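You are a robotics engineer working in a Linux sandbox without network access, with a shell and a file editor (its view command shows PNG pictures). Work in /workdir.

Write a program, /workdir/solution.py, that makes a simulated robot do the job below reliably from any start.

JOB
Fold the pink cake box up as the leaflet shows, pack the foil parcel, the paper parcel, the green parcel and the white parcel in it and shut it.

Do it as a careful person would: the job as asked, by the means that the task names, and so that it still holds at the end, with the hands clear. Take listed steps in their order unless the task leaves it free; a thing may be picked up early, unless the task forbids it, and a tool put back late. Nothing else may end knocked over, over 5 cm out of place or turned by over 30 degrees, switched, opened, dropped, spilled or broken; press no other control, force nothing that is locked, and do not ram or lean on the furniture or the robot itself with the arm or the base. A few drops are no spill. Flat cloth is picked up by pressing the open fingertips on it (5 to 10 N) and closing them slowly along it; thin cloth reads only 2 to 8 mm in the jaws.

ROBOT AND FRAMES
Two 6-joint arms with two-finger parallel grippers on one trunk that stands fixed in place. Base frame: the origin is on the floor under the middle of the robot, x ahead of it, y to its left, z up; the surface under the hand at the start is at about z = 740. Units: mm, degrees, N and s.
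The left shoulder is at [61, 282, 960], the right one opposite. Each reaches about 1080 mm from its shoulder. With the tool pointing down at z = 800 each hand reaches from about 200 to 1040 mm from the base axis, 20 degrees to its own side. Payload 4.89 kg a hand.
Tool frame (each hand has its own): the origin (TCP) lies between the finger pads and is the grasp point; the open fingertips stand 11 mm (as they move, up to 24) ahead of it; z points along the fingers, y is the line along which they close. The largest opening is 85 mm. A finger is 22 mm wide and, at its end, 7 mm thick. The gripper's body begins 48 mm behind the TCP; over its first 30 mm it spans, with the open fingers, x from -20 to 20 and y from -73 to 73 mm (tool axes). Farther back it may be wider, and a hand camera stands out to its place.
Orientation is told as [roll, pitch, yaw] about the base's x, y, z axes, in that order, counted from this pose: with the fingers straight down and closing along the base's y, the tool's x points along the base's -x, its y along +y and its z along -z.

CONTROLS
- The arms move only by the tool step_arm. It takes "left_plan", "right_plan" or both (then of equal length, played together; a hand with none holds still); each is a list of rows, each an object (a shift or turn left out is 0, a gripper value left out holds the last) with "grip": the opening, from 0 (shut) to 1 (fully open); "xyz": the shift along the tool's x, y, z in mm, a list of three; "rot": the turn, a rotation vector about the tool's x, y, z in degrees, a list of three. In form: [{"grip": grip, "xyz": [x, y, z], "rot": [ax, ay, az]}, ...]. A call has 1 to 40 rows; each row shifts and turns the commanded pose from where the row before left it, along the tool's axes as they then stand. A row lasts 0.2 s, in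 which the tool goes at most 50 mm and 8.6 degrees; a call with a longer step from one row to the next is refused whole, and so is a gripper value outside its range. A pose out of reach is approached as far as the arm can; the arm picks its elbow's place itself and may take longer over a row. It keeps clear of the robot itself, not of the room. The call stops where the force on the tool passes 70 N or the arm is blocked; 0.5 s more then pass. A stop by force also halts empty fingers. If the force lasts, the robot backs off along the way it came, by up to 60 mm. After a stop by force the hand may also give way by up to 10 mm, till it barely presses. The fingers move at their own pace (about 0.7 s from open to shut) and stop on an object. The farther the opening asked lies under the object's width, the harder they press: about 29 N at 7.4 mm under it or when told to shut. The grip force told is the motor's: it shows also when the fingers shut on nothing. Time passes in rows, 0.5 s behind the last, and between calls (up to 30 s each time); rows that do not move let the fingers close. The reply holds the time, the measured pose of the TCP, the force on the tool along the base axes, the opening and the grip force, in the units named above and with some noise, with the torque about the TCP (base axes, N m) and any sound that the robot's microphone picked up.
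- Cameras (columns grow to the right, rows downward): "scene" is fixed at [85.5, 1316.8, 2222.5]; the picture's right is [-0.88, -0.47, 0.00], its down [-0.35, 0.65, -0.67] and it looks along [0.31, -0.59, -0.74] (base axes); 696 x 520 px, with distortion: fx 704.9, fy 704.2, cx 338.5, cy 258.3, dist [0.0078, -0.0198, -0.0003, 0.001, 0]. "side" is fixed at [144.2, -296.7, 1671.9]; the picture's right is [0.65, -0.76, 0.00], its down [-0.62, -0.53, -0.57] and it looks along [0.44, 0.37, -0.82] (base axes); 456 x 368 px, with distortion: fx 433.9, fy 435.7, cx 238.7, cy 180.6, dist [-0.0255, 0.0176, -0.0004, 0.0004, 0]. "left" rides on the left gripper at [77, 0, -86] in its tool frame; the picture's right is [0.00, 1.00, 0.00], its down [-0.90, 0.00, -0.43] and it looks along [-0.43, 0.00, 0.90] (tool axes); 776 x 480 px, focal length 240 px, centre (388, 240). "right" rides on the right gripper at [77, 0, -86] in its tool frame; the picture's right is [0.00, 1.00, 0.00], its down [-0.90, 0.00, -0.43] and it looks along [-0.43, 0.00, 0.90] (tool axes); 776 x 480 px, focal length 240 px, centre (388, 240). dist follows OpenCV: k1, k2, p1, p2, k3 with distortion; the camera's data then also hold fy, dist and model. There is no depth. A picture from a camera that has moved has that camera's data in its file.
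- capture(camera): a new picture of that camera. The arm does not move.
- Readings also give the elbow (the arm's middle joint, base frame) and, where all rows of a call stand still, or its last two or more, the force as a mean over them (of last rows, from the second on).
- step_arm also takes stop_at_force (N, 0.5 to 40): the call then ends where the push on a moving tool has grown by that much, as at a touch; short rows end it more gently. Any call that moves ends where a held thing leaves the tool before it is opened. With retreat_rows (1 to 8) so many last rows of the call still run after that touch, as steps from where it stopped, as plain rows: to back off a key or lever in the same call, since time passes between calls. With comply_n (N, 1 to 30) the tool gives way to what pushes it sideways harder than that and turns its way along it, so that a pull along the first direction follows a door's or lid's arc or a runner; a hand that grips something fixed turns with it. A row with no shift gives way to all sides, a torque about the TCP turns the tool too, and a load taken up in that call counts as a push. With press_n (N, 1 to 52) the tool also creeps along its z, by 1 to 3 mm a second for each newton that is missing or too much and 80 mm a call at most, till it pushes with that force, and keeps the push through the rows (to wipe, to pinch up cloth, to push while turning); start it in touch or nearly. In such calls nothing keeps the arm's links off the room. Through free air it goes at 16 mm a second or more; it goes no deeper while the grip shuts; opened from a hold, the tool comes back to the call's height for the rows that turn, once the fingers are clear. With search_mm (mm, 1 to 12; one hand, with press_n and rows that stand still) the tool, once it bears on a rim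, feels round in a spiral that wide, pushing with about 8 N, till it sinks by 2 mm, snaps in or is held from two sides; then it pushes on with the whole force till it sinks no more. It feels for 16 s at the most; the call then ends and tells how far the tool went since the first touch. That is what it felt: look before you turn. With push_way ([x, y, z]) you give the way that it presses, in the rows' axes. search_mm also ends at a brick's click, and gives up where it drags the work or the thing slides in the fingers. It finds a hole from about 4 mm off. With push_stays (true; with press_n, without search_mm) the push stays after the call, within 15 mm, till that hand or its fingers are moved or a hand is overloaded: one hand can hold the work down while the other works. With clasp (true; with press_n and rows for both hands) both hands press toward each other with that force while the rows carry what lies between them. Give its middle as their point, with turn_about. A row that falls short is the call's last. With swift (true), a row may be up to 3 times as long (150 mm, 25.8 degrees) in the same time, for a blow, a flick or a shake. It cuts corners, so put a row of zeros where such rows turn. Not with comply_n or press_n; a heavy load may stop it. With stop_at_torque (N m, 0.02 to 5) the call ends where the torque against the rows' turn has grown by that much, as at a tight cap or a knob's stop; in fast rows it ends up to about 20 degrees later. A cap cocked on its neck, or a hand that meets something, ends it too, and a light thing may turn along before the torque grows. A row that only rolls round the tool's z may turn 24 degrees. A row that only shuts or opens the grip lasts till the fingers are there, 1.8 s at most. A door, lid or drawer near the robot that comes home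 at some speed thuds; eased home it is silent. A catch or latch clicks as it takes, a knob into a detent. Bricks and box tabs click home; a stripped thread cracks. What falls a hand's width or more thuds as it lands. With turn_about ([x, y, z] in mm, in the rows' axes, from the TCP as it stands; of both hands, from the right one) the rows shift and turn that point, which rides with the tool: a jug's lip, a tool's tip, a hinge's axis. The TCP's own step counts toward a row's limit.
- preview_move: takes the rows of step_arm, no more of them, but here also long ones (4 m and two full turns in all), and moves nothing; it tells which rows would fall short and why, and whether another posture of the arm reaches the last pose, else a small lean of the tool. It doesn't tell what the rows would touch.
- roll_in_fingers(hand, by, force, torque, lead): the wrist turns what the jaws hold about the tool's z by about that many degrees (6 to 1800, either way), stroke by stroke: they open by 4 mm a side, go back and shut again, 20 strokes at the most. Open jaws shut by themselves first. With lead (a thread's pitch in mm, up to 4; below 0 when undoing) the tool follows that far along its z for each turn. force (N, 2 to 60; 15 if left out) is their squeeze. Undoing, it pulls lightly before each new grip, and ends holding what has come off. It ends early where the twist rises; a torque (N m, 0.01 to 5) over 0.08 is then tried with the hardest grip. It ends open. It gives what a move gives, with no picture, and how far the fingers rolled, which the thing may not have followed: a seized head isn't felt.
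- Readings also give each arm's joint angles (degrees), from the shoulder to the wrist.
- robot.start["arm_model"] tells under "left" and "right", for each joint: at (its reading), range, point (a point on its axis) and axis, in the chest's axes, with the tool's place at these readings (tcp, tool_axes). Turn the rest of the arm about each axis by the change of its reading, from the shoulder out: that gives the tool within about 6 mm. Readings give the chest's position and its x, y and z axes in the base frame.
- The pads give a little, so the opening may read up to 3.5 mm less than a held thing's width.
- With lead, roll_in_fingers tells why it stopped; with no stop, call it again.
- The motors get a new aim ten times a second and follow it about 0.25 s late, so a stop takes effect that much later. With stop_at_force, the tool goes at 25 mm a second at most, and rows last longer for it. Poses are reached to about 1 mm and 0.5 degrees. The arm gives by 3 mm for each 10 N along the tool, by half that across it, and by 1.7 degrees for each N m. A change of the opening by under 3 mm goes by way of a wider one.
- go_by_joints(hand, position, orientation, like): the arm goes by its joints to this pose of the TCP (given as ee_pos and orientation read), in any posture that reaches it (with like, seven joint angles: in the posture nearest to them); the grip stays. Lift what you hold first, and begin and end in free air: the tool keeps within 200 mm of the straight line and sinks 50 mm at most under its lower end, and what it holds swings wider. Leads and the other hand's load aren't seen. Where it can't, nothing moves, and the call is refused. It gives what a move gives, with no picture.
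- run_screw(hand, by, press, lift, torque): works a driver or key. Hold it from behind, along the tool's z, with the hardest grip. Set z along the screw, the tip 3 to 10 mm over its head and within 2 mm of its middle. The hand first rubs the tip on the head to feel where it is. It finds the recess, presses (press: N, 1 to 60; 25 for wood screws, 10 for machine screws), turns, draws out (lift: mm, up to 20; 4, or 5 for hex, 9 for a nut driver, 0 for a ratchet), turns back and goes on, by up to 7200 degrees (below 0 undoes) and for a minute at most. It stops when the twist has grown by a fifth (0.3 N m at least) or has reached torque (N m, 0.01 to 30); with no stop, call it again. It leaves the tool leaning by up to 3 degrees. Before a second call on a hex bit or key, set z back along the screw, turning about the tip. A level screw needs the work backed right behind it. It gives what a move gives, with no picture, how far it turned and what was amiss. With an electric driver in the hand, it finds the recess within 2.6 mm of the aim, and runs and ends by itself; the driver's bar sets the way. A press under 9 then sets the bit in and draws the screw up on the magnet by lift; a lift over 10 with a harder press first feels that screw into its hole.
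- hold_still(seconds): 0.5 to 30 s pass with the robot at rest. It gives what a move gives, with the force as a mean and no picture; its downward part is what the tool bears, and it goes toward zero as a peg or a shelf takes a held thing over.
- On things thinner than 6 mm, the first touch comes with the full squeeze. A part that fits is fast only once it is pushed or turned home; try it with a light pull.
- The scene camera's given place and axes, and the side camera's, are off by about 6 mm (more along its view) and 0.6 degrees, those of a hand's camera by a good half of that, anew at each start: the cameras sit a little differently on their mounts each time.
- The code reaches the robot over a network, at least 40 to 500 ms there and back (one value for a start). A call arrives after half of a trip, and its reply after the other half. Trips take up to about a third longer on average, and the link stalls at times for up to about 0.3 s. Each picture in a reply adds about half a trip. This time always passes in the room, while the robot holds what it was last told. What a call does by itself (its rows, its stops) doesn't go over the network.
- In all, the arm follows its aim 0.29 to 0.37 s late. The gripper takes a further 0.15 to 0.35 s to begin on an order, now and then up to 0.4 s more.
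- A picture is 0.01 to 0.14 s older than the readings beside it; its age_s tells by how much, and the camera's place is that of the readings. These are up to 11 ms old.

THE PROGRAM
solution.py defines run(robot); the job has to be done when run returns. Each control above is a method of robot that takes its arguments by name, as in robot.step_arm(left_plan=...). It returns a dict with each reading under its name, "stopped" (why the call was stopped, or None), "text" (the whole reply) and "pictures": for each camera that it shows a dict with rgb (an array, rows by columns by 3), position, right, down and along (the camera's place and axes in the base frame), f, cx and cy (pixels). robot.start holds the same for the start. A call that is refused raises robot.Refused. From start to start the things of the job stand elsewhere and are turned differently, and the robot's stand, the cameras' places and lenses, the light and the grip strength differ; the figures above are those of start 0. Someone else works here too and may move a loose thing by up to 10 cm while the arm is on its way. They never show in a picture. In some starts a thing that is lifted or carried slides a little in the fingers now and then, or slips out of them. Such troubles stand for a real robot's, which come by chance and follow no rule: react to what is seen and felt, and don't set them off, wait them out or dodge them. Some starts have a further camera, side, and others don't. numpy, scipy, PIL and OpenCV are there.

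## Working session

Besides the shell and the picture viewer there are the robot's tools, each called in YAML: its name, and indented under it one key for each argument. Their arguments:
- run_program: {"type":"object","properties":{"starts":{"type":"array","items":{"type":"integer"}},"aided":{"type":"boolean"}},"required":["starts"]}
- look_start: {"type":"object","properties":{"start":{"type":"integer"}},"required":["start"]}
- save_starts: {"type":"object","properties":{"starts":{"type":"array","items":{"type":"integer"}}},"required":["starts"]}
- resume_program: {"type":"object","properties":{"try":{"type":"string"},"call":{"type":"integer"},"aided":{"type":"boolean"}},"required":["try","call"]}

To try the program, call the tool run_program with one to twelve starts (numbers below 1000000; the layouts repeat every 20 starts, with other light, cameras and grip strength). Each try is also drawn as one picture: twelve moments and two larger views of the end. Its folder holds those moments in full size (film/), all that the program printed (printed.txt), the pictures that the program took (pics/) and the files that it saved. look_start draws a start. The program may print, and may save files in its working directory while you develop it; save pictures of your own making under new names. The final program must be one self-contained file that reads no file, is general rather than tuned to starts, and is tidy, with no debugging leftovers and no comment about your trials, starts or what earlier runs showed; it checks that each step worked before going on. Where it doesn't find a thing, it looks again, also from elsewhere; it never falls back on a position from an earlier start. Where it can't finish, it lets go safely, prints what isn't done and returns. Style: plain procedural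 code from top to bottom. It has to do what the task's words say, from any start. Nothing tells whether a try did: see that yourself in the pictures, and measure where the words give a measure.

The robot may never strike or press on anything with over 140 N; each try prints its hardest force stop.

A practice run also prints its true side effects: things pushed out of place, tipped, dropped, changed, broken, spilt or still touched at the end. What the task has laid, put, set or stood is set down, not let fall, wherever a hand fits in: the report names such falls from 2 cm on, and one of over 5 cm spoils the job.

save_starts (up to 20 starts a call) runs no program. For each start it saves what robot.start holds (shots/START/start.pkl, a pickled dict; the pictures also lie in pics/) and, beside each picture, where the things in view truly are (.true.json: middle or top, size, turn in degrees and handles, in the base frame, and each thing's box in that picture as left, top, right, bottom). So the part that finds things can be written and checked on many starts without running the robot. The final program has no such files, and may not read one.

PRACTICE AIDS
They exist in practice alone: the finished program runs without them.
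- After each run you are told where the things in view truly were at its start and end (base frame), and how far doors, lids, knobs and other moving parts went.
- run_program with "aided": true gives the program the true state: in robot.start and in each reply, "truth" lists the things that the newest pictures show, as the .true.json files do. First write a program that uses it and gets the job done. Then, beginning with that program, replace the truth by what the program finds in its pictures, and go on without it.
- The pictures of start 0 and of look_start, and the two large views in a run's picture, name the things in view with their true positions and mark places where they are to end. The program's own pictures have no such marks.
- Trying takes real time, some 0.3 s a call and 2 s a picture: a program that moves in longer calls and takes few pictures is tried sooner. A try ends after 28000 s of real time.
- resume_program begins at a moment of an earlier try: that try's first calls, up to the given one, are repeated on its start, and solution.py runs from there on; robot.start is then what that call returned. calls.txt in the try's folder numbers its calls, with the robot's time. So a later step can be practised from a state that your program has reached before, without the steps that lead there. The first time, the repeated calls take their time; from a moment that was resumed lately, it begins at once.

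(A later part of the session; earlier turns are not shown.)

View /workdir/pics/t.png

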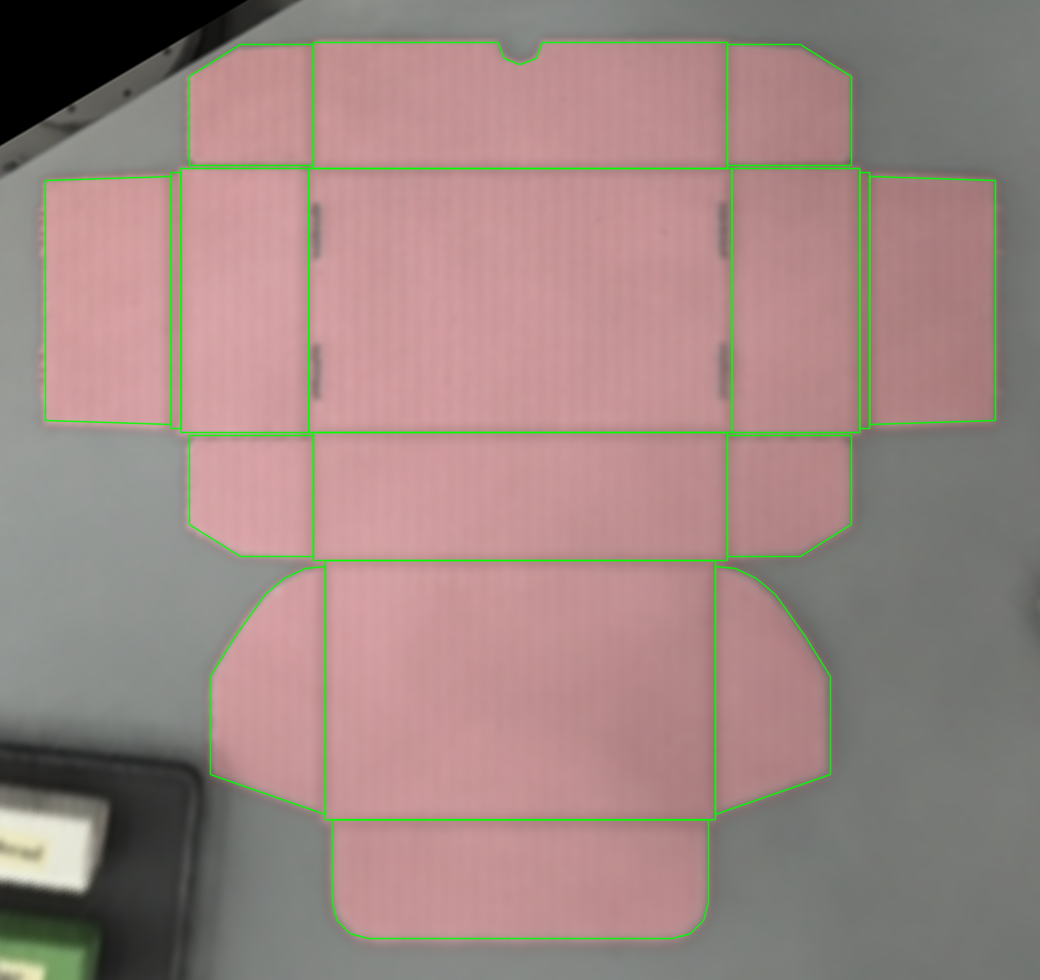

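```bash
cd /workdir; ls; ls src dev; cat src/a_base.py; cat src/c_see.py
```

```text
B
L
dev
pics
runs
shots
solution.py
src
start0
dev:
e1.py
e2.py
e3.py
e4.py
e5.py
e6.py
e7.py
kin.py
layouts.py
lib0.py
lib1.py
lib2.py
mock.py
off.py
pk.py
sheet.py
st.py
topdown.py
ur.py
world.py
x.py
x_038.py

src:
a_base.py
c_see.py
"""Folds the pink cake box, packs the four parcels and shuts it.

Box frame: the origin lies on the table under the middle of the box's floor, u points
toward the lid, v to the left of that and z up. A side is +1 (left) or -1 (right).
"""
from types import SimpleNamespace

import cv2
import numpy as np
from scipy.ndimage import map_coordinates
from scipy.optimize import least_squares
from scipy.spatial import cKDTree
from scipy.spatial.transform import Rotation

TABLE = 740.0
UP = np.array([0.0, 0.0, 1.0])
DOWNWARD = np.diag([-1.0, 1.0, -1.0])
HAND = {1: 'left', -1: 'right'}

S = SimpleNamespace()


class Trouble(Exception):
    """A step went wrong, and may be tried again."""


class GiveUp(Exception):
    """The job cannot be finished."""


# ---------------------------------------------------------------- geometry

def vec(*parts):
    return np.array(parts, float)


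def sin(degrees):
    return np.sin(np.radians(degrees))


def cos(degrees):
    return np.cos(np.radians(degrees))


def unit(v):
    return v / np.linalg.norm(v)


def turn(axis, degrees):
    x, y, z = unit(vec(*axis))
    k = np.array([[0, -z, y], [z, 0, -x], [-y, x, 0]])
    return np.eye(3) + sin(degrees) * k + (1 - cos(degrees)) * k @ k


def wrap(angle, period=360):
    return (angle + period / 2) % period - period / 2


def on_table(place, points):
    """Base-frame points from those in the frame of a thing that lies at (x, y, angle)."""
    return np.asarray(points, float) @ turn(UP, place[2]).T + vec(place[0], place[1], TABLE)


def in_frame(place, points):
    return (np.asarray(points, float) - vec(place[0], place[1], TABLE)) @ turn(UP, place[2])


# ---------------------------------------------------------------- the card

def cut_blank():
    """The panels as they lie flat: name -> (parent, point on the crease, outward way, outline)."""
    def mirrored(half):
        return half + [(u, -v) for u, v in reversed(half)]

    panels = {
        'floor': (None, None, None, mirrored([(-66, 105.8), (66, 105.8)])),
        'front wall': ('floor', (-66, 0), (-1, 0), mirrored([(-118, 0.1), (-121, 8), (-129, 11), (-129, 103.5), (-66, 103.5)])),
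        'back wall': ('floor', (66, 0), (1, 0), mirrored([(66, 103.5), (130, 103.5)])),
        'lid': ('back wall', (130, 0), (1, 0), mirrored([(130, 97.5), (259.6, 97.5)])),
        'flap': ('lid', (259.6, 0), (1, 0), mirrored([(259.6, 94), (301, 94), (310, 91.6), (316.6, 85), (319, 76)])),
    }
    ear = [(67.5, 103.5), (128, 103.5), (128, 140), (112, 165.5), (67.5, 165.5)]
    wing = [(133, 97.5), (134, 107.5), (139, 118), (147, 127.5), (168, 142.5), (188, 155), (237, 155), (257, 97.5)]
    for s, side in HAND.items():
        for name, parent, crease, outline in (
                ('front ear', 'front wall', 103.5, [(-u, v) for u, v in ear]),
                ('back ear', 'back wall', 103.5, ear),
                ('outer wall', 'floor', 105.8, [(-66, 105.8), (66, 105.8), (66, 169.7), (-66, 169.7)]),
                ('wall top', side + ' outer wall', 169.7, [(-64, 169.7), (64, 169.7), (64, 174.6), (-64, 174.6)]),
                ('inner wall', side + ' wall top', 174.6, [(-62, 174.6), (62, 174.6), (60, 237.5), (-60, 237.5)]),
                ('wing', 'lid', 97.5, wing)):
            panels[f'{side} {name}'] = (parent, (0, s * crease), (0, s), [(u, s * v) for u, v in outline])
    return panels


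PANELS = cut_blank()
OUTLINES = {name: np.array([(u, v, 0.9) for u, v in panel[3]]) for name, panel in PANELS.items()}


def folded(folds, points=OUTLINES):
    """Where the panels' points come to lie, in the box frame, with the creases at these angles."""
    frames = {'floor': (np.eye(3), np.zeros(3))}
    for name, (parent, crease, outward, _) in PANELS.items():
        if parent:
            axes, shift = frames[parent]
            bend = turn((outward[1], -outward[0], 0), folds.get(name, 0))
            pivot = vec(*crease, 0.9)
            frames[name] = (axes @ bend, shift + axes @ (pivot - bend @ pivot))
    return {name: p @ frames[name][0].T + frames[name][1] for name, p in points.items()}


def along_outline(corners, step):
    """Points along a closed outline."""
    points = []
    for a, b in zip(corners, np.roll(corners, -1, axis=0)):
        count = max(1, int(np.linalg.norm(b - a) / step))
        points += [a + (b - a) * (k + 0.5) / count for k in range(count)]
    return np.array(points)


RIMS = {name: along_outline(outline, 5) for name, outline in OUTLINES.items()}


# ---------------------------------------------------------------- pictures

def make_view(hand, picture):
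    """A hand camera's picture, with the maps that the fits below work on."""
    rgb = cv2.GaussianBlur(picture['rgb'].astype(np.float32), (0, 0), 0.7) + 8
    red, green, blue = rgb.transpose(2, 0, 1)
    tint = (red - green) / (red + green) - 0.7 * np.maximum((green - blue) / (green + blue), -0.03)
    light = rgb.max(axis=2)
    pink = cv2.morphologyEx((tint > 0.095).astype(np.uint8), cv2.MORPH_CLOSE, np.ones((3, 3), np.uint8))
    level = np.percentile(light[:280], 60)

    dark = ((light < 0.62 * level) & (pink == 0)).astype(np.uint8)
    dark[:250] = 0
    _, blobs = cv2.connectedComponents(dark)
    hidden = np.isin(blobs, blobs[-1][dark[-1] > 0]).astype(np.uint8)
    hidden = cv2.dilate(hidden, np.ones((9, 9), np.uint8))
    hidden[:3] = hidden[-3:] = hidden[:, :3] = hidden[:, -3:] = 1

    depth = cv2.distanceTransform(1 - pink, cv2.DIST_L2, 5) - cv2.distanceTransform(pink, cv2.DIST_L2, 5) + pink - 0.5
    return SimpleNamespace(
        hand=hand, rgb=rgb, pink=pink, hidden=hidden, depth=cv2.GaussianBlur(depth, (0, 0), 0.8),
        votes=(2.0 * pink - 1).astype(np.float32) * (1 - hidden),
        position=vec(*picture['position']), axes=np.array([picture[k] for k in ('right', 'down', 'along')], float).T,
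        f=picture['f'], centre=vec(picture['cx'], picture['cy']))


def camera_of(view, mount=None):
    """The camera's place and axes, with the error of its mount taken out."""
    mount = S.mount[view.hand] if mount is None else mount
    return view.position + view.axes @ mount[:3], view.axes @ Rotation.from_rotvec(mount[3:], degrees=True).as_matrix()


def to_pixels(view, points, mount=None):
    position, axes = camera_of(view, mount)
    p = (points - position) @ axes
    return p[..., :2] / np.maximum(p[..., 2:], 10) * view.f + view.centre


def to_plane(view, pixels, z):
    position, axes = camera_of(view)
    rays = np.c_[(pixels - view.centre) / view.f, np.ones(len(pixels))] @ axes.T
    return position + rays * ((z - position[2]) / np.minimum(rays[:, 2], -0.05))[:, None]


def sample(image, pixels, outside=0.0):
    return map_coordinates(image, pixels.T[::-1], order=1, cval=outside, output=float)


def draw_box(view, place, folds):
    mask = np.zeros(view.pink.shape, np.uint8)
    for outline in folded(folds).values():
        cv2.fillPoly(mask, [np.round(to_pixels(view, on_table(place, outline)) * 8).astype(np.int32)], 1, shift=3)
    return mask


def pink_covered(views, place, folds):
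    """Pink pixels less others under the box, as it would show."""
    return sum(cv2.sumElems(view.votes * draw_box(view, place, folds))[0] for view in views)


def skyline(view, place, folds):
    """For each panel, the points of its rim that lie on the box's visible outline."""
    inner = cv2.erode(draw_box(view, place, folds), np.ones((5, 5), np.uint8))
    points = {}
    for name, rim in folded(folds, RIMS).items():
        pixels = to_pixels(view, on_table(place, rim))
        points[name] = RIMS[name][(sample(inner, pixels) < 0.2) & (sample(view.hidden, pixels, 1) < 0.1)]
    return points


def fit_outline(views, place, folds, loose=(), mounts=()):
    """Draws the box's outline onto the pictures. The creases and camera mounts named may give too.

    Returns the place, the folds, the mounts and the share of the outline that was found."""
    def unpack(x):
        bent = dict(folds, **dict(zip(loose, x[3:])))
        moved = dict(S.mount, **dict(zip(mounts, x[3 + len(loose):].reshape(-1, 6))))
        return x[:3], bent, moved

    def misses(x):
        at, bent, moved = unpack(x)
        gaps = []
        for view, points in zip(views, skylines):
            rim = on_table(at, np.vstack(list(folded(bent, points).values())))
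            gaps.append(sample(view.depth, to_pixels(view, rim, moved[view.hand]), 30))
        return np.concatenate(gaps)

    def cost(x):
        gaps = misses(x)
        return np.r_[np.sign(gaps) * reach * np.sqrt(np.log1p((gaps / reach) ** 2)), (x - first) / spread]

    first = x = np.concatenate([place, [folds.get(name, 0) for name in loose]] + [S.mount[hand] for hand in mounts])
    spread = np.array([50, 50, 20] + [4] * len(loose) + [1.5, 1.5, 1.5, 0.15, 0.15, 0.15] * len(mounts))
    for reach in (6, 2.5, 1):
        skylines = [skyline(view, *unpack(x)[:2]) for view in views]
        x = x + least_squares(lambda d: cost(x + d), np.zeros(len(x)), diff_step=None, max_nfev=15).x
    gaps = misses(x)
    return (*unpack(x), np.sum(abs(gaps) < 2) / max(len(gaps), 60))


def search_box(view, folds):
    """The best place for the box over the greatest pink patch on the table, or None."""
    count, blobs, stats, middles = cv2.connectedComponentsWithStats(cv2.morphologyEx(view.pink, cv2.MORPH_OPEN, np.ones((7, 7), np.uint8)))
    best = (0, None)
    for blob in np.argsort(-stats[1:, cv2.CC_STAT_AREA])[:2] + 1:
        middle = to_plane(view, np.argwhere(blobs == blob)[::7, ::-1], TABLE).mean(axis=0)
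        for angle in range(-180, 180, 10):
            place = vec(*middle[:2], angle)
            for _ in range(2):
                shown = np.argwhere(draw_box(view, place, folds)[::3, ::3] > view.hidden[::3, ::3]) * 3
                if len(shown):
                    place[:2] += (middle - to_plane(view, shown[:, ::-1], TABLE).mean(axis=0))[:2]
            best = max(best, (pink_covered([view], place, folds), place), key=lambda found: found[0])
    return best[1]
```

```bash
cd /workdir; cat dev/lib2.py; cat dev/st.py
```

```text
import numpy as np, cv2, json, pickle
from scipy.spatial.transform import Rotation as Rot
np.set_printoptions(precision=1, suppress=True, linewidth=160)
R0 = np.diag([-1.0, 1.0, -1.0])
LOG = open('log.txt', 'w')
def log(*a): print(*a, file=LOG, flush=True)
def V(*a): return np.array(a, float)
UP = V(0, 0, 1)
def sin(a): return np.sin(np.radians(a))
def cos(a): return np.cos(np.radians(a))
def rot(axis, deg): return Rot.from_rotvec(np.array(axis, float)/np.linalg.norm(axis)*deg, degrees=True).as_matrix()
def ori2R(o): return Rot.from_euler('xyz', o, degrees=True).as_matrix() @ R0
class S: pass
class Abort(Exception): pass
class Lost(Exception): pass
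HAND = {1: 'left', -1: 'right'}
def begin(robot):
    S.robot = robot; S.r = robot.start; S.aim = {}; S.n = FROM; S.T = {}; S.now = {}; S.overloads = 0; S.dirty = set(); S.holder = None; S.carrying = False
    note(robot.start)
    if 'left_ee_pos' not in S.r: S.r = robot.hold_still(seconds=0.5); S.n += 1
    for h in ('left', 'right'): sync(h)
def note(r):
    if 'truth' in r:
        S.now = {t['name'].replace('pink cake box ', ''): t for t in r['truth']}
        S.T.update(S.now)
def pose(h): return np.array(S.r[h+'_ee_pos'], float), ori2R(S.r[h+'_orientation'])
def sync(h): S.aim[h] = pose(h)
def short(n): return ''.join(w[0] for w in n.split()).upper() if n != 'lid' else 'LID'
def boxtxt():
    b = S.now.get('pink cake box')
    return f" box{b['centre'][0]:.0f},{b['centre'][1]:.0f},{b['centre'][2]:.0f} {b['yaw']+90:.0f} t{b['tilt']}" if b else ''
def angles(): return ' '.join(f"{short(n)}={t['now']:.0f}" for n, t in sorted(S.now.items()) if 'now' in t) + boxtxt()
WATCH = []; LAST = ['']
def newbox():
    t = boxtxt()
    if t in ('', LAST[0]): return ''
    LAST[0] = t; return t
def watch(): return ' '.join(f"{short(n)}={S.now[n]['now']:.0f}" for n in WATCH if n in S.now) + newbox()
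def ang(n): return S.T[n]['now'] if n in S.T else 86
def set_box(c, a):
    S.c = V(c[0], c[1], 740); S.B = rot(UP, a)
PIV = {'front wall': (-66, 0), 'back wall': (66, 0), 'left outer wall': (0, 105.8), 'right outer wall': (0, -105.8)}
def locate(cam='scene'):
    cap(cam)
    if type(S.robot).__name__ == 'Mock' and hasattr(S, 'c'): return
    P = [(PIV[n], S.now[n]['pivot'][:2]) for n in PIV if n in S.now]
    for n, s in (('left', 1), ('right', -1)):
        if n+' wall top' in S.now and abs(S.now[n+' wall top']['pivot'][2]-741) < 2: P.append(((0, s*169.7), S.now[n+' wall top']['pivot'][:2]))
    if 'tuck flap' in S.now and abs(S.now['tuck flap']['pivot'][2]-741) < 2: P.append(((259.6, 0), S.now['tuck flap']['pivot'][:2]))
    if len(P) < 3 and 'pink cake box' in S.now:
        b = S.now['pink cake box']; set_box(b['centre'], b['yaw']+90); return
    A, Bp = (np.array([complex(*p[i]) for p in P]) for i in (0, 1))
    z = np.sum((Bp-Bp.mean())*np.conj(A-A.mean())); z /= abs(z); c = Bp.mean()-z*A.mean()
    set_box([c.real, c.imag], np.degrees(np.angle(z))); log('   located', S.c[:2], round(np.degrees(np.angle(z)), 1), len(P))
def box_angle(): return np.degrees(np.arctan2(S.B[1, 0], S.B[0, 0]))
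def tool(yaw=0, lu=0, lv=0):
    """box-frame orientation: yaw about z, then the hand's body leans toward +u by lu and toward +v by lv"""
    a = np.hypot(lu, lv)
    return (rot([-lv, lu, 0], a) if a else np.eye(3)) @ rot(UP, yaw) @ R0
TIP = 24.0
def reach(w): return np.interp(w, [0, 20, 40, 60, 85], [24, 23.3, 21.3, 17.8, 11])
def W(p, R, g=None, tip=TIP):
    Rw = S.B @ R
    return S.c + S.B @ V(*p) - Rw[:, 2]*tip, Rw, g
def tip_box(h, tip=None):
    p, R = pose(h); return S.B.T @ (p + R[:, 2]*(reach(S.r[h+'_width']) if tip is None else tip) - S.c)
def force_box(h): return S.B.T @ V(*S.r[h+'_wrist_force'])
def dense(h, way, v, w):
    p, R = S.aim[h][:2]; out = []
    for wp in way:
        p1, R1 = wp[0], wp[1]; g = wp[2] if len(wp) > 2 else None
        rv = Rot.from_matrix(R.T @ R1).as_rotvec(degrees=True)
        n = int(max(1, np.ceil(np.linalg.norm(p1-p)/v), np.ceil(np.linalg.norm(rv)/w)))
        for i in range(1, n+1):
            out.append((p+(p1-p)*i/n, R @ Rot.from_rotvec(rv*i/n, degrees=True).as_matrix(), g))
        p, R = p1, R1
    return out
def move(ways, v=45, w=8, tag='-', **kw):
    for h in ways:
        if h in S.dirty and not kw:
            S.dirty.remove(h); p, R = ways[h][0][:2]
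            move({h: ways[h][:1]+[(p+UP*k, R) for k in (0.5, 1, 1.5)]}, v, w); sync(h)
    D = {h: dense(h, way, v, w) for h, way in ways.items()}; ways = list(ways)
    n = max(map(len, D.values()))
    if S.holder and S.holder[0] in D: S.holder = None
    for h in D: D[h] += [D[h][-1]]*(n-len(D[h]))
    for k in range(0, n, 40):
        args = {}
        for h in D:
            p, R = S.aim[h]; rows = []
            for p1, R1, g in D[h][k:k+40]:
                row = {'xyz': (R.T @ (p1-p)).tolist(), 'rot': Rot.from_matrix(R.T @ R1).as_rotvec(degrees=True).tolist()}
                if g is not None: row['grip'] = float(g)
                rows.append(row); p, R = p1, R1
            args[h+'_plan'] = rows; S.aim[h] = (p, R)
        S.r = S.robot.step_arm(**args, **kw); S.n += 1; note(S.r)
        extra = [l for l in S.r['text'].split('\n') if not any(l.startswith(x) for x in ('time', 'left_', 'right_', 'chest', 'left joints', 'right joints'))]
        extra = [e for e in extra if 'changed by as much' not in e and not e.startswith('stops so far')]
        if tag != '-' or extra: log(S.n, tag, *[f"{h[0]}:{tip_box(h).round().astype(int)} F{force_box(h)}"+(f" w{S.r[h+'_width']}" if 1 < S.r[h+'_width'] < 84 else '') for h in ways], *[e[:200] for e in extra], watch())
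        if S.r['stopped'] and 'held thing left' in S.r['text'] and S.carrying:
            for h in D: sync(h)
            S.carrying = False; raise Lost()
        if S.r['stopped'] and ('passed its limit' in S.r['text'] or 'held thing left' in S.r['text']) and S.overloads < 3:
            S.overloads += 1 if 'passed its limit' in S.r['text'] else 0.3; rest = {}
            for h in ('left', 'right'): sync(h)
            for h in D:
                i = k+int(np.argmin([np.linalg.norm(d[0]-S.aim[h][0]) for d in D[h][k:k+40]])); rest[h] = D[h][i:]
            if S.holder and S.holder[0] not in D: press(*S.holder)
            return move(rest, v, w, tag, **kw)
        if S.r['stopped'] and 'changed by as much' not in S.r['text'] or 'out of reach' in S.r['text']: raise Abort()
        if S.r['stopped'] or 'press_n' in kw or 'comply_n' in kw or any('sound' not in e for e in extra):
            for h in D: sync(h)
            if 'press_n' in kw: S.dirty |= set(D)
            if S.r['stopped']: return S.r['stopped']
def need(ok):
    if not ok and not type(S.robot).__name__ == 'Mock': cap('left', 'abort_l'); cap('right', 'abort_r'); raise Abort()
def cap(cam, name=None, quiet=False):
    c = S.robot.capture(camera=cam); S.n += 1; note(c)
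    if name: cv2.imwrite(f'{name}.jpg', c['pictures'][cam]['rgb'][..., ::-1])
    if 'truth' in c and not quiet: log(S.n, '   cap', cam, angles())
    return c['pictures'][cam]
def wait(t):
    S.r = S.robot.hold_still(seconds=t); S.n += 1; note(S.r)
def raised(h, z):
    p, R = S.aim[h]; return V(p[0], p[1], max(p[2], 740+z)), R
def over(h, goal, z):
    """up to height z, across, and down to goal"""
    return [raised(h, z), (V(*goal[0][:2], 740+z), *goal[1:]), goal]
def hold(h, u, v, R, g=0, z=150, N=20):
    tip = reach(85*g); low = 11*np.sqrt(1-R[2, 2]**2)
    move({h: over(h, W([u, v, low+10], R, g, tip), z)})
    move({h: [W([u, v, low-6], R, g, tip)]}, v=1, stop_at_force=3)
    press(h, N)
def press(h, N):
    move({h: [S.aim[h]]*4}, press_n=N, push_stays=True, push_way=list(S.aim[h][1].T @ -UP), tag='hold'); S.holder = (h, N)
def park(h, z=330):
    s = 1 if h == 'left' else -1
    move({h: over(h, (V(450, 260+s*330-(0 if s > 0 else 120), 740+z), R0), z)})
def pry(h, H, n, L, R, z=150, top=46):
    """friction lift of the flat flap with hinge point H, outward direction n and length L"""
    H = V(*H, 0); n = V(*n, 0); E = H+n*(L+11)
    move({h: over(h, W(E+n*8+UP*8, R, 0), z)})
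    move({h: [W(E+n*7-UP*4, R)]}, v=0.5, stop_at_force=2)
    move({h: [W(E-n*8+UP*(tip_box(h)[2]-0.4), R)]}, v=0.4, stop_at_force=4, tag='edge')
    pw = list(S.aim[h][1].T @ S.B @ -n)
    move({h: [S.aim[h]]*3}, press_n=14, push_way=pw)
    p = tip_box(h)
    move({h: [W(p+L*(n*(cos(a)-1)+UP*sin(a)), R) for a in np.linspace(0, top, 35)[1:]]}, v=3, press_n=14, push_way=pw, tag='pried')
def arc(H, n, R, a, r=50):
    """pose in which the shut finger bears on the underside of a flap that stands at angle a"""
    H = V(*H, 0); n = V(*n, 0); off = np.interp(a, [90, 150, 180], [11, 11, 2])
    return W(H+n*(r*cos(a)+off*sin(a))+UP*(2+r*sin(a)+np.interp(a, [20, 90, 150, 180], [-11, 0, 3, 2])), R)
def front_wall():
    WATCH[:] = ['front wall']; v = -55; H = (-66, v); n = (-1, 0)
    hold('left', 45, v, tool(90 if box_angle() < 40 else -90, 32, 0), N=30)
    pry('right', H, n, 63, tool(0), z=100)
    move({'right': [arc(H, n, tool(0), a) for a in range(70, 111, 10)]}, v=6, tag='up')
    wait(5)
    move({'right': [arc(H, n, tool(0), a) for a in range(90, 49, -10)]+[W([-130, v, 80], tool(0))]}, v=12, tag='ease')
    move({'left': [raised('left', 200), (V(480, 560, 1100), R0)]})
def carry(c, a, fold=False):
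    WATCH[:] = ['front wall', 'left front ear']; h = 'right'; v = -40; R = tool(90 if box_angle() < 40 else -90)
    u = -66-45*cos(ang('front wall'))
    move({h: over(h, W([u, v, 30], R, 1), 110)})
    move({h: [W([u, v, 30], R, 0)]*3}, tag='pinch')
    c0 = S.c+S.B@V(u+66+70, 0, 0); a0 = box_angle(); way = []
    set_box(c, a); c1 = S.c+S.B@V(70, 0, 0)
    for k in np.linspace(0, 1, 25):
        ak = a0+k*(a-a0); set_box(c0+k*(c1-c0)-70*V(cos(ak), sin(ak), 0), ak); way.append(W([-66, v, 30], R))
    move({h: way}, v=20, w=6, tag='carried')
    def at(t): return W(V(-66, v, 1)+29*V(sin(t-90), 0, cos(t-90)), rot([0, 1, 0], t-90)@R)
    if fold:
        move({h: [at(t) for t in (100, 110, 120, 130, 140, 149)]}, w=5, tag='over'); wait(20)
        move({h: [at(t) for t in (135, 120, 105, 90)]}, w=5, tag='back')
    else: move({h: [at(85)]})
    move({h: [(*S.aim[h], 0.5)]*3}, tag='open')
    move({h: [raised(h, 120)]})
def back_wall():
    WATCH[:] = ['back wall', 'lid', 'right lid wing', 'right back ear', 'box']
    move({'right': [W([-60, -200, 130], tool(0), 0), W([150, -230, 130], tool(-90))]})
    hold('left', 212, -15, tool(0, -10, 15), N=30)
    pry('right', (212, -97.5), (0, -1), 57.5, tool(-90), top=46)
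    move({'right': [W([212, -195, 40], tool(-90))]}, v=10)
def plough():
    hold('left', -35, 0, tool(0, -15, 20), z=80, N=25)
    WATCH[:] = ['back wall', 'lid', 'right lid wing', 'tuck flap']
    def at(a, r, v, lu, lv): return W(V(66, v, 0)+r*V(cos(a), 0, sin(a))+10*V(sin(a), 0, -cos(a))*min(1, a/20)+UP*max(0, 9.5-a), tool(-90, lu, lv))
    move({'right': [W([212, -185, 40], tool(-90, 0, -38)), at(0, 146, -180, 0, -38)]}, v=10)
    move({'right': [at(1, 146, -140, 0, -38)]}, v=5, stop_at_force=8, tag='in')
    for k in ((0, 146, -125, 0, -50), (3, 146, -110, 0, -50), (8, 146, -98, 0, -52), (18, 148, -96, 3, -53), (30, 150, -96, 10, -53), (45, 150, -96, 20, -52), (60, 150, -96, 30, -48), (75, 150, -96, 35, -45), (90, 145, -92, 35, -42), (92, 60, -60, 30, -20), (100, 52, -50, 25, -15)):
        move({'right': [at(*k)]}, v=6, tag=f'plough{k[0]}')
    f = lambda a: at(a, 52, -50, 25, -15)
    move({'right': [f(a) for a in range(109, 137, 9)]}, v=12, tag='over')
    move({'right': [f(a) for a in (145, 152)]}, v=8, tag='over')
    move({'right': [f(a) for a in (160, 166)]}, v=8, tag='over')
    wait(20)
    move({'right': [f(a) for a in range(153, 80, -9)]+[W([125, -60, 40], tool(-90, 35, -20))]}, v=12, tag='back')
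    move({'right': [W([135, -215, 60], tool(-90, 25, -40)), W([60, -300, 200], tool(-45))]})
    move({'left': [raised('left', 200), (V(480, 560, 1100), R0)]})
def ear(s, e):
    """s: side, e: +1 back, -1 front"""
    h = HAND[s]; wall = ('back' if e > 0 else 'front'); name = f'{h} {wall} ear'; WATCH[:] = [name, wall+' wall']
    phi = 82; up = V(e*cos(phi), 0, sin(phi)); inw = V(-e*sin(phi), 0, cos(phi)); out = V(0, s, 0)
    def at(a, r=46):
        d = out*cos(a)+inw*sin(a); nn = out*sin(a)-inw*cos(a)
        R = tool(-90*s, e*np.interp(a, [-40, 0, 40, 90, 150], [12, 8, 0, -18, -28]), s*np.interp(a, [0, 60, 120, 170], [38, 33, 15, 5]))
        return W(V(e*66, s*103.5, 1)+up*18+d*r+nn*(1+np.hypot(7*nn[0], 11*nn[1])), R, 0)
    a0 = -40 if e > 0 else -20; p = at(a0); p = (p[0]+S.B@V(e*18, s*4, 2), p[1], 0); q = (p[0]+S.B@V(0, s*80, 30), p[1], 0)
    move({h: over(h, q, 110)+[p]})
    move({h: [at(a) for a in range(a0, 71, 10)]}, v=12, tag='ear70'); need(ang(name) > 50)
    for k in range(3):
        if not move({h: [(at(a)[0]+UP*k*4, at(a)[1]) for a in range(80, 141, 10)]}, v=5, stop_at_force=5, tag='ear140'): break
        move({h: [at(55)]})
    need(ang(name) > 120); wait(15)
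    move({h: [at(a) for a in range(130, 39, -10)]}, v=12, tag='back')
    move({h: [(S.aim[h][0]+S.B@V(0, s*50, 70), S.aim[h][1])]})
def ears():
    hold('right', 0, -205, tool(90, 0, -20), g=1, z=120, N=35)
    ear(1, -1); ear(1, 1)
    hold('left', 0, 205, tool(-90, 0, 20), g=1, N=35)
    ear(-1, -1); ear(-1, 1)
def side(s):
    h = HAND[s]; o = HAND[-s]; WATCH[:] = [h+' outer wall', h+' wall top', h+' inner wall', h+' front ear', h+' back ear', 'front wall', 'back wall']
    move({h: over(h, W([-8, s*260, 120], tool(-90*s), 0), 150)})
    hold(o, -8, -s*45, tool(90*s, 0, -s*18), z=150, N=28)
    pry(h, (-8, s*172), (0, s), 65.5, tool(-90*s), z=100)
def ramp(s):
    h = HAND[s]; WATCH[:] = [h+' outer wall', h+' wall top', h+' inner wall', h+' front ear', h+' back ear']
    def at(d, z, lean): return W([-8, s*d, z], tool(-90*s, 0, s*lean))
    move({h: [at(270, 45, 0)]}, v=10)
    move({h: [at(262, 40, 38), at(255, 9.5, 38)]}, v=10)
    move({h: [at(215, 10, 38)]}, v=5, stop_at_force=8, tag='in')
    move({h: [at(*k) for k in ((200, 11, 47), (185, 12, 47), (170, 15, 47), (152, 25, 47), (135, 40, 40), (122, 48, 30), (117, 50, 25))]}, v=6, tag='ramp')
    need(ang(h+' outer wall') > 80); wait(10)
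    move({h: [at(150, 35, 35), at(215, 40, 40), at(260, 90, 40)]}, v=15, tag='ease')
def roll(s):
    h = HAND[s]; WATCH[:] = [h+' outer wall', h+' wall top', h+' inner wall', h+' front ear', h+' back ear', 'front wall', 'back wall']
    def at(t, d=0, z=0, r=50, slack=0):
        """t: how far the inner wall has turned; d, z: shift of the whole; slack: the inner finger alone stands farther out"""
        lean = (180-t)/2; w = 2*r*sin(lean)+7*cos(lean)-slack
        p = V(0, s*(103.3+d+slack/2*cos(lean)), 64+z-slack/2*sin(lean)*0)+(r*cos(lean)-3.5*sin(lean))*V(0, -s*sin(lean), -cos(lean))
        return W(p, tool(0, 0, s*lean), min(w/85, 1), reach(w))
    move({h: [at(90, 160, 50), at(90, 150, 25)]})
    move({h: [at(*k) for k in ((90, 95, 28), (90, 55, 42), (90, 28, 38), (90, 10, 24), (90, 3, 12), (90, 7, 4, 50, 3))]}, v=8, tag='straddle')
    way = [at(t, np.interp(t, [100, 130, 170], [6, 4, 0]), np.interp(t, [140, 180], [0, 6]), 50, np.interp(t, [100, 160], [5, 0])) for t in range(100, 171, 10)]
    move({h: way[:4]}, v=3, w=2.5, tag='roll130'); move({h: way[4:]}, v=3, w=2.5, tag='roll170')
    move({h: [W([0, s*103.3, 26], tool(0, -38, 0), 0.13)]}, v=5, w=4, tag='lean')
    move({h: [(*S.aim[h], 0.06)]*3}, tag='light')
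    o = HAND[-s]; R = tool(45*s, 8, -s*25)
    move({o: [raised(o, 110), W([36, s*70, 125], R, 0), W([36, s*101, 80], R)]}, v=20)
    move({o: [W([36, s*101, 55], R)]}, v=1, stop_at_force=3, tag='touch')
    move({o: [S.aim[o]]*8}, press_n=32, push_way=list(S.aim[o][1].T @ -UP), tag='press')
    move({o: [W([36, s*70, 125], R, 0), W([0, -s*150, 200], R)]})
    move({h: [(*S.aim[h], 0.3)]*3+[raised(h, 150)]}, tag='clear')
```

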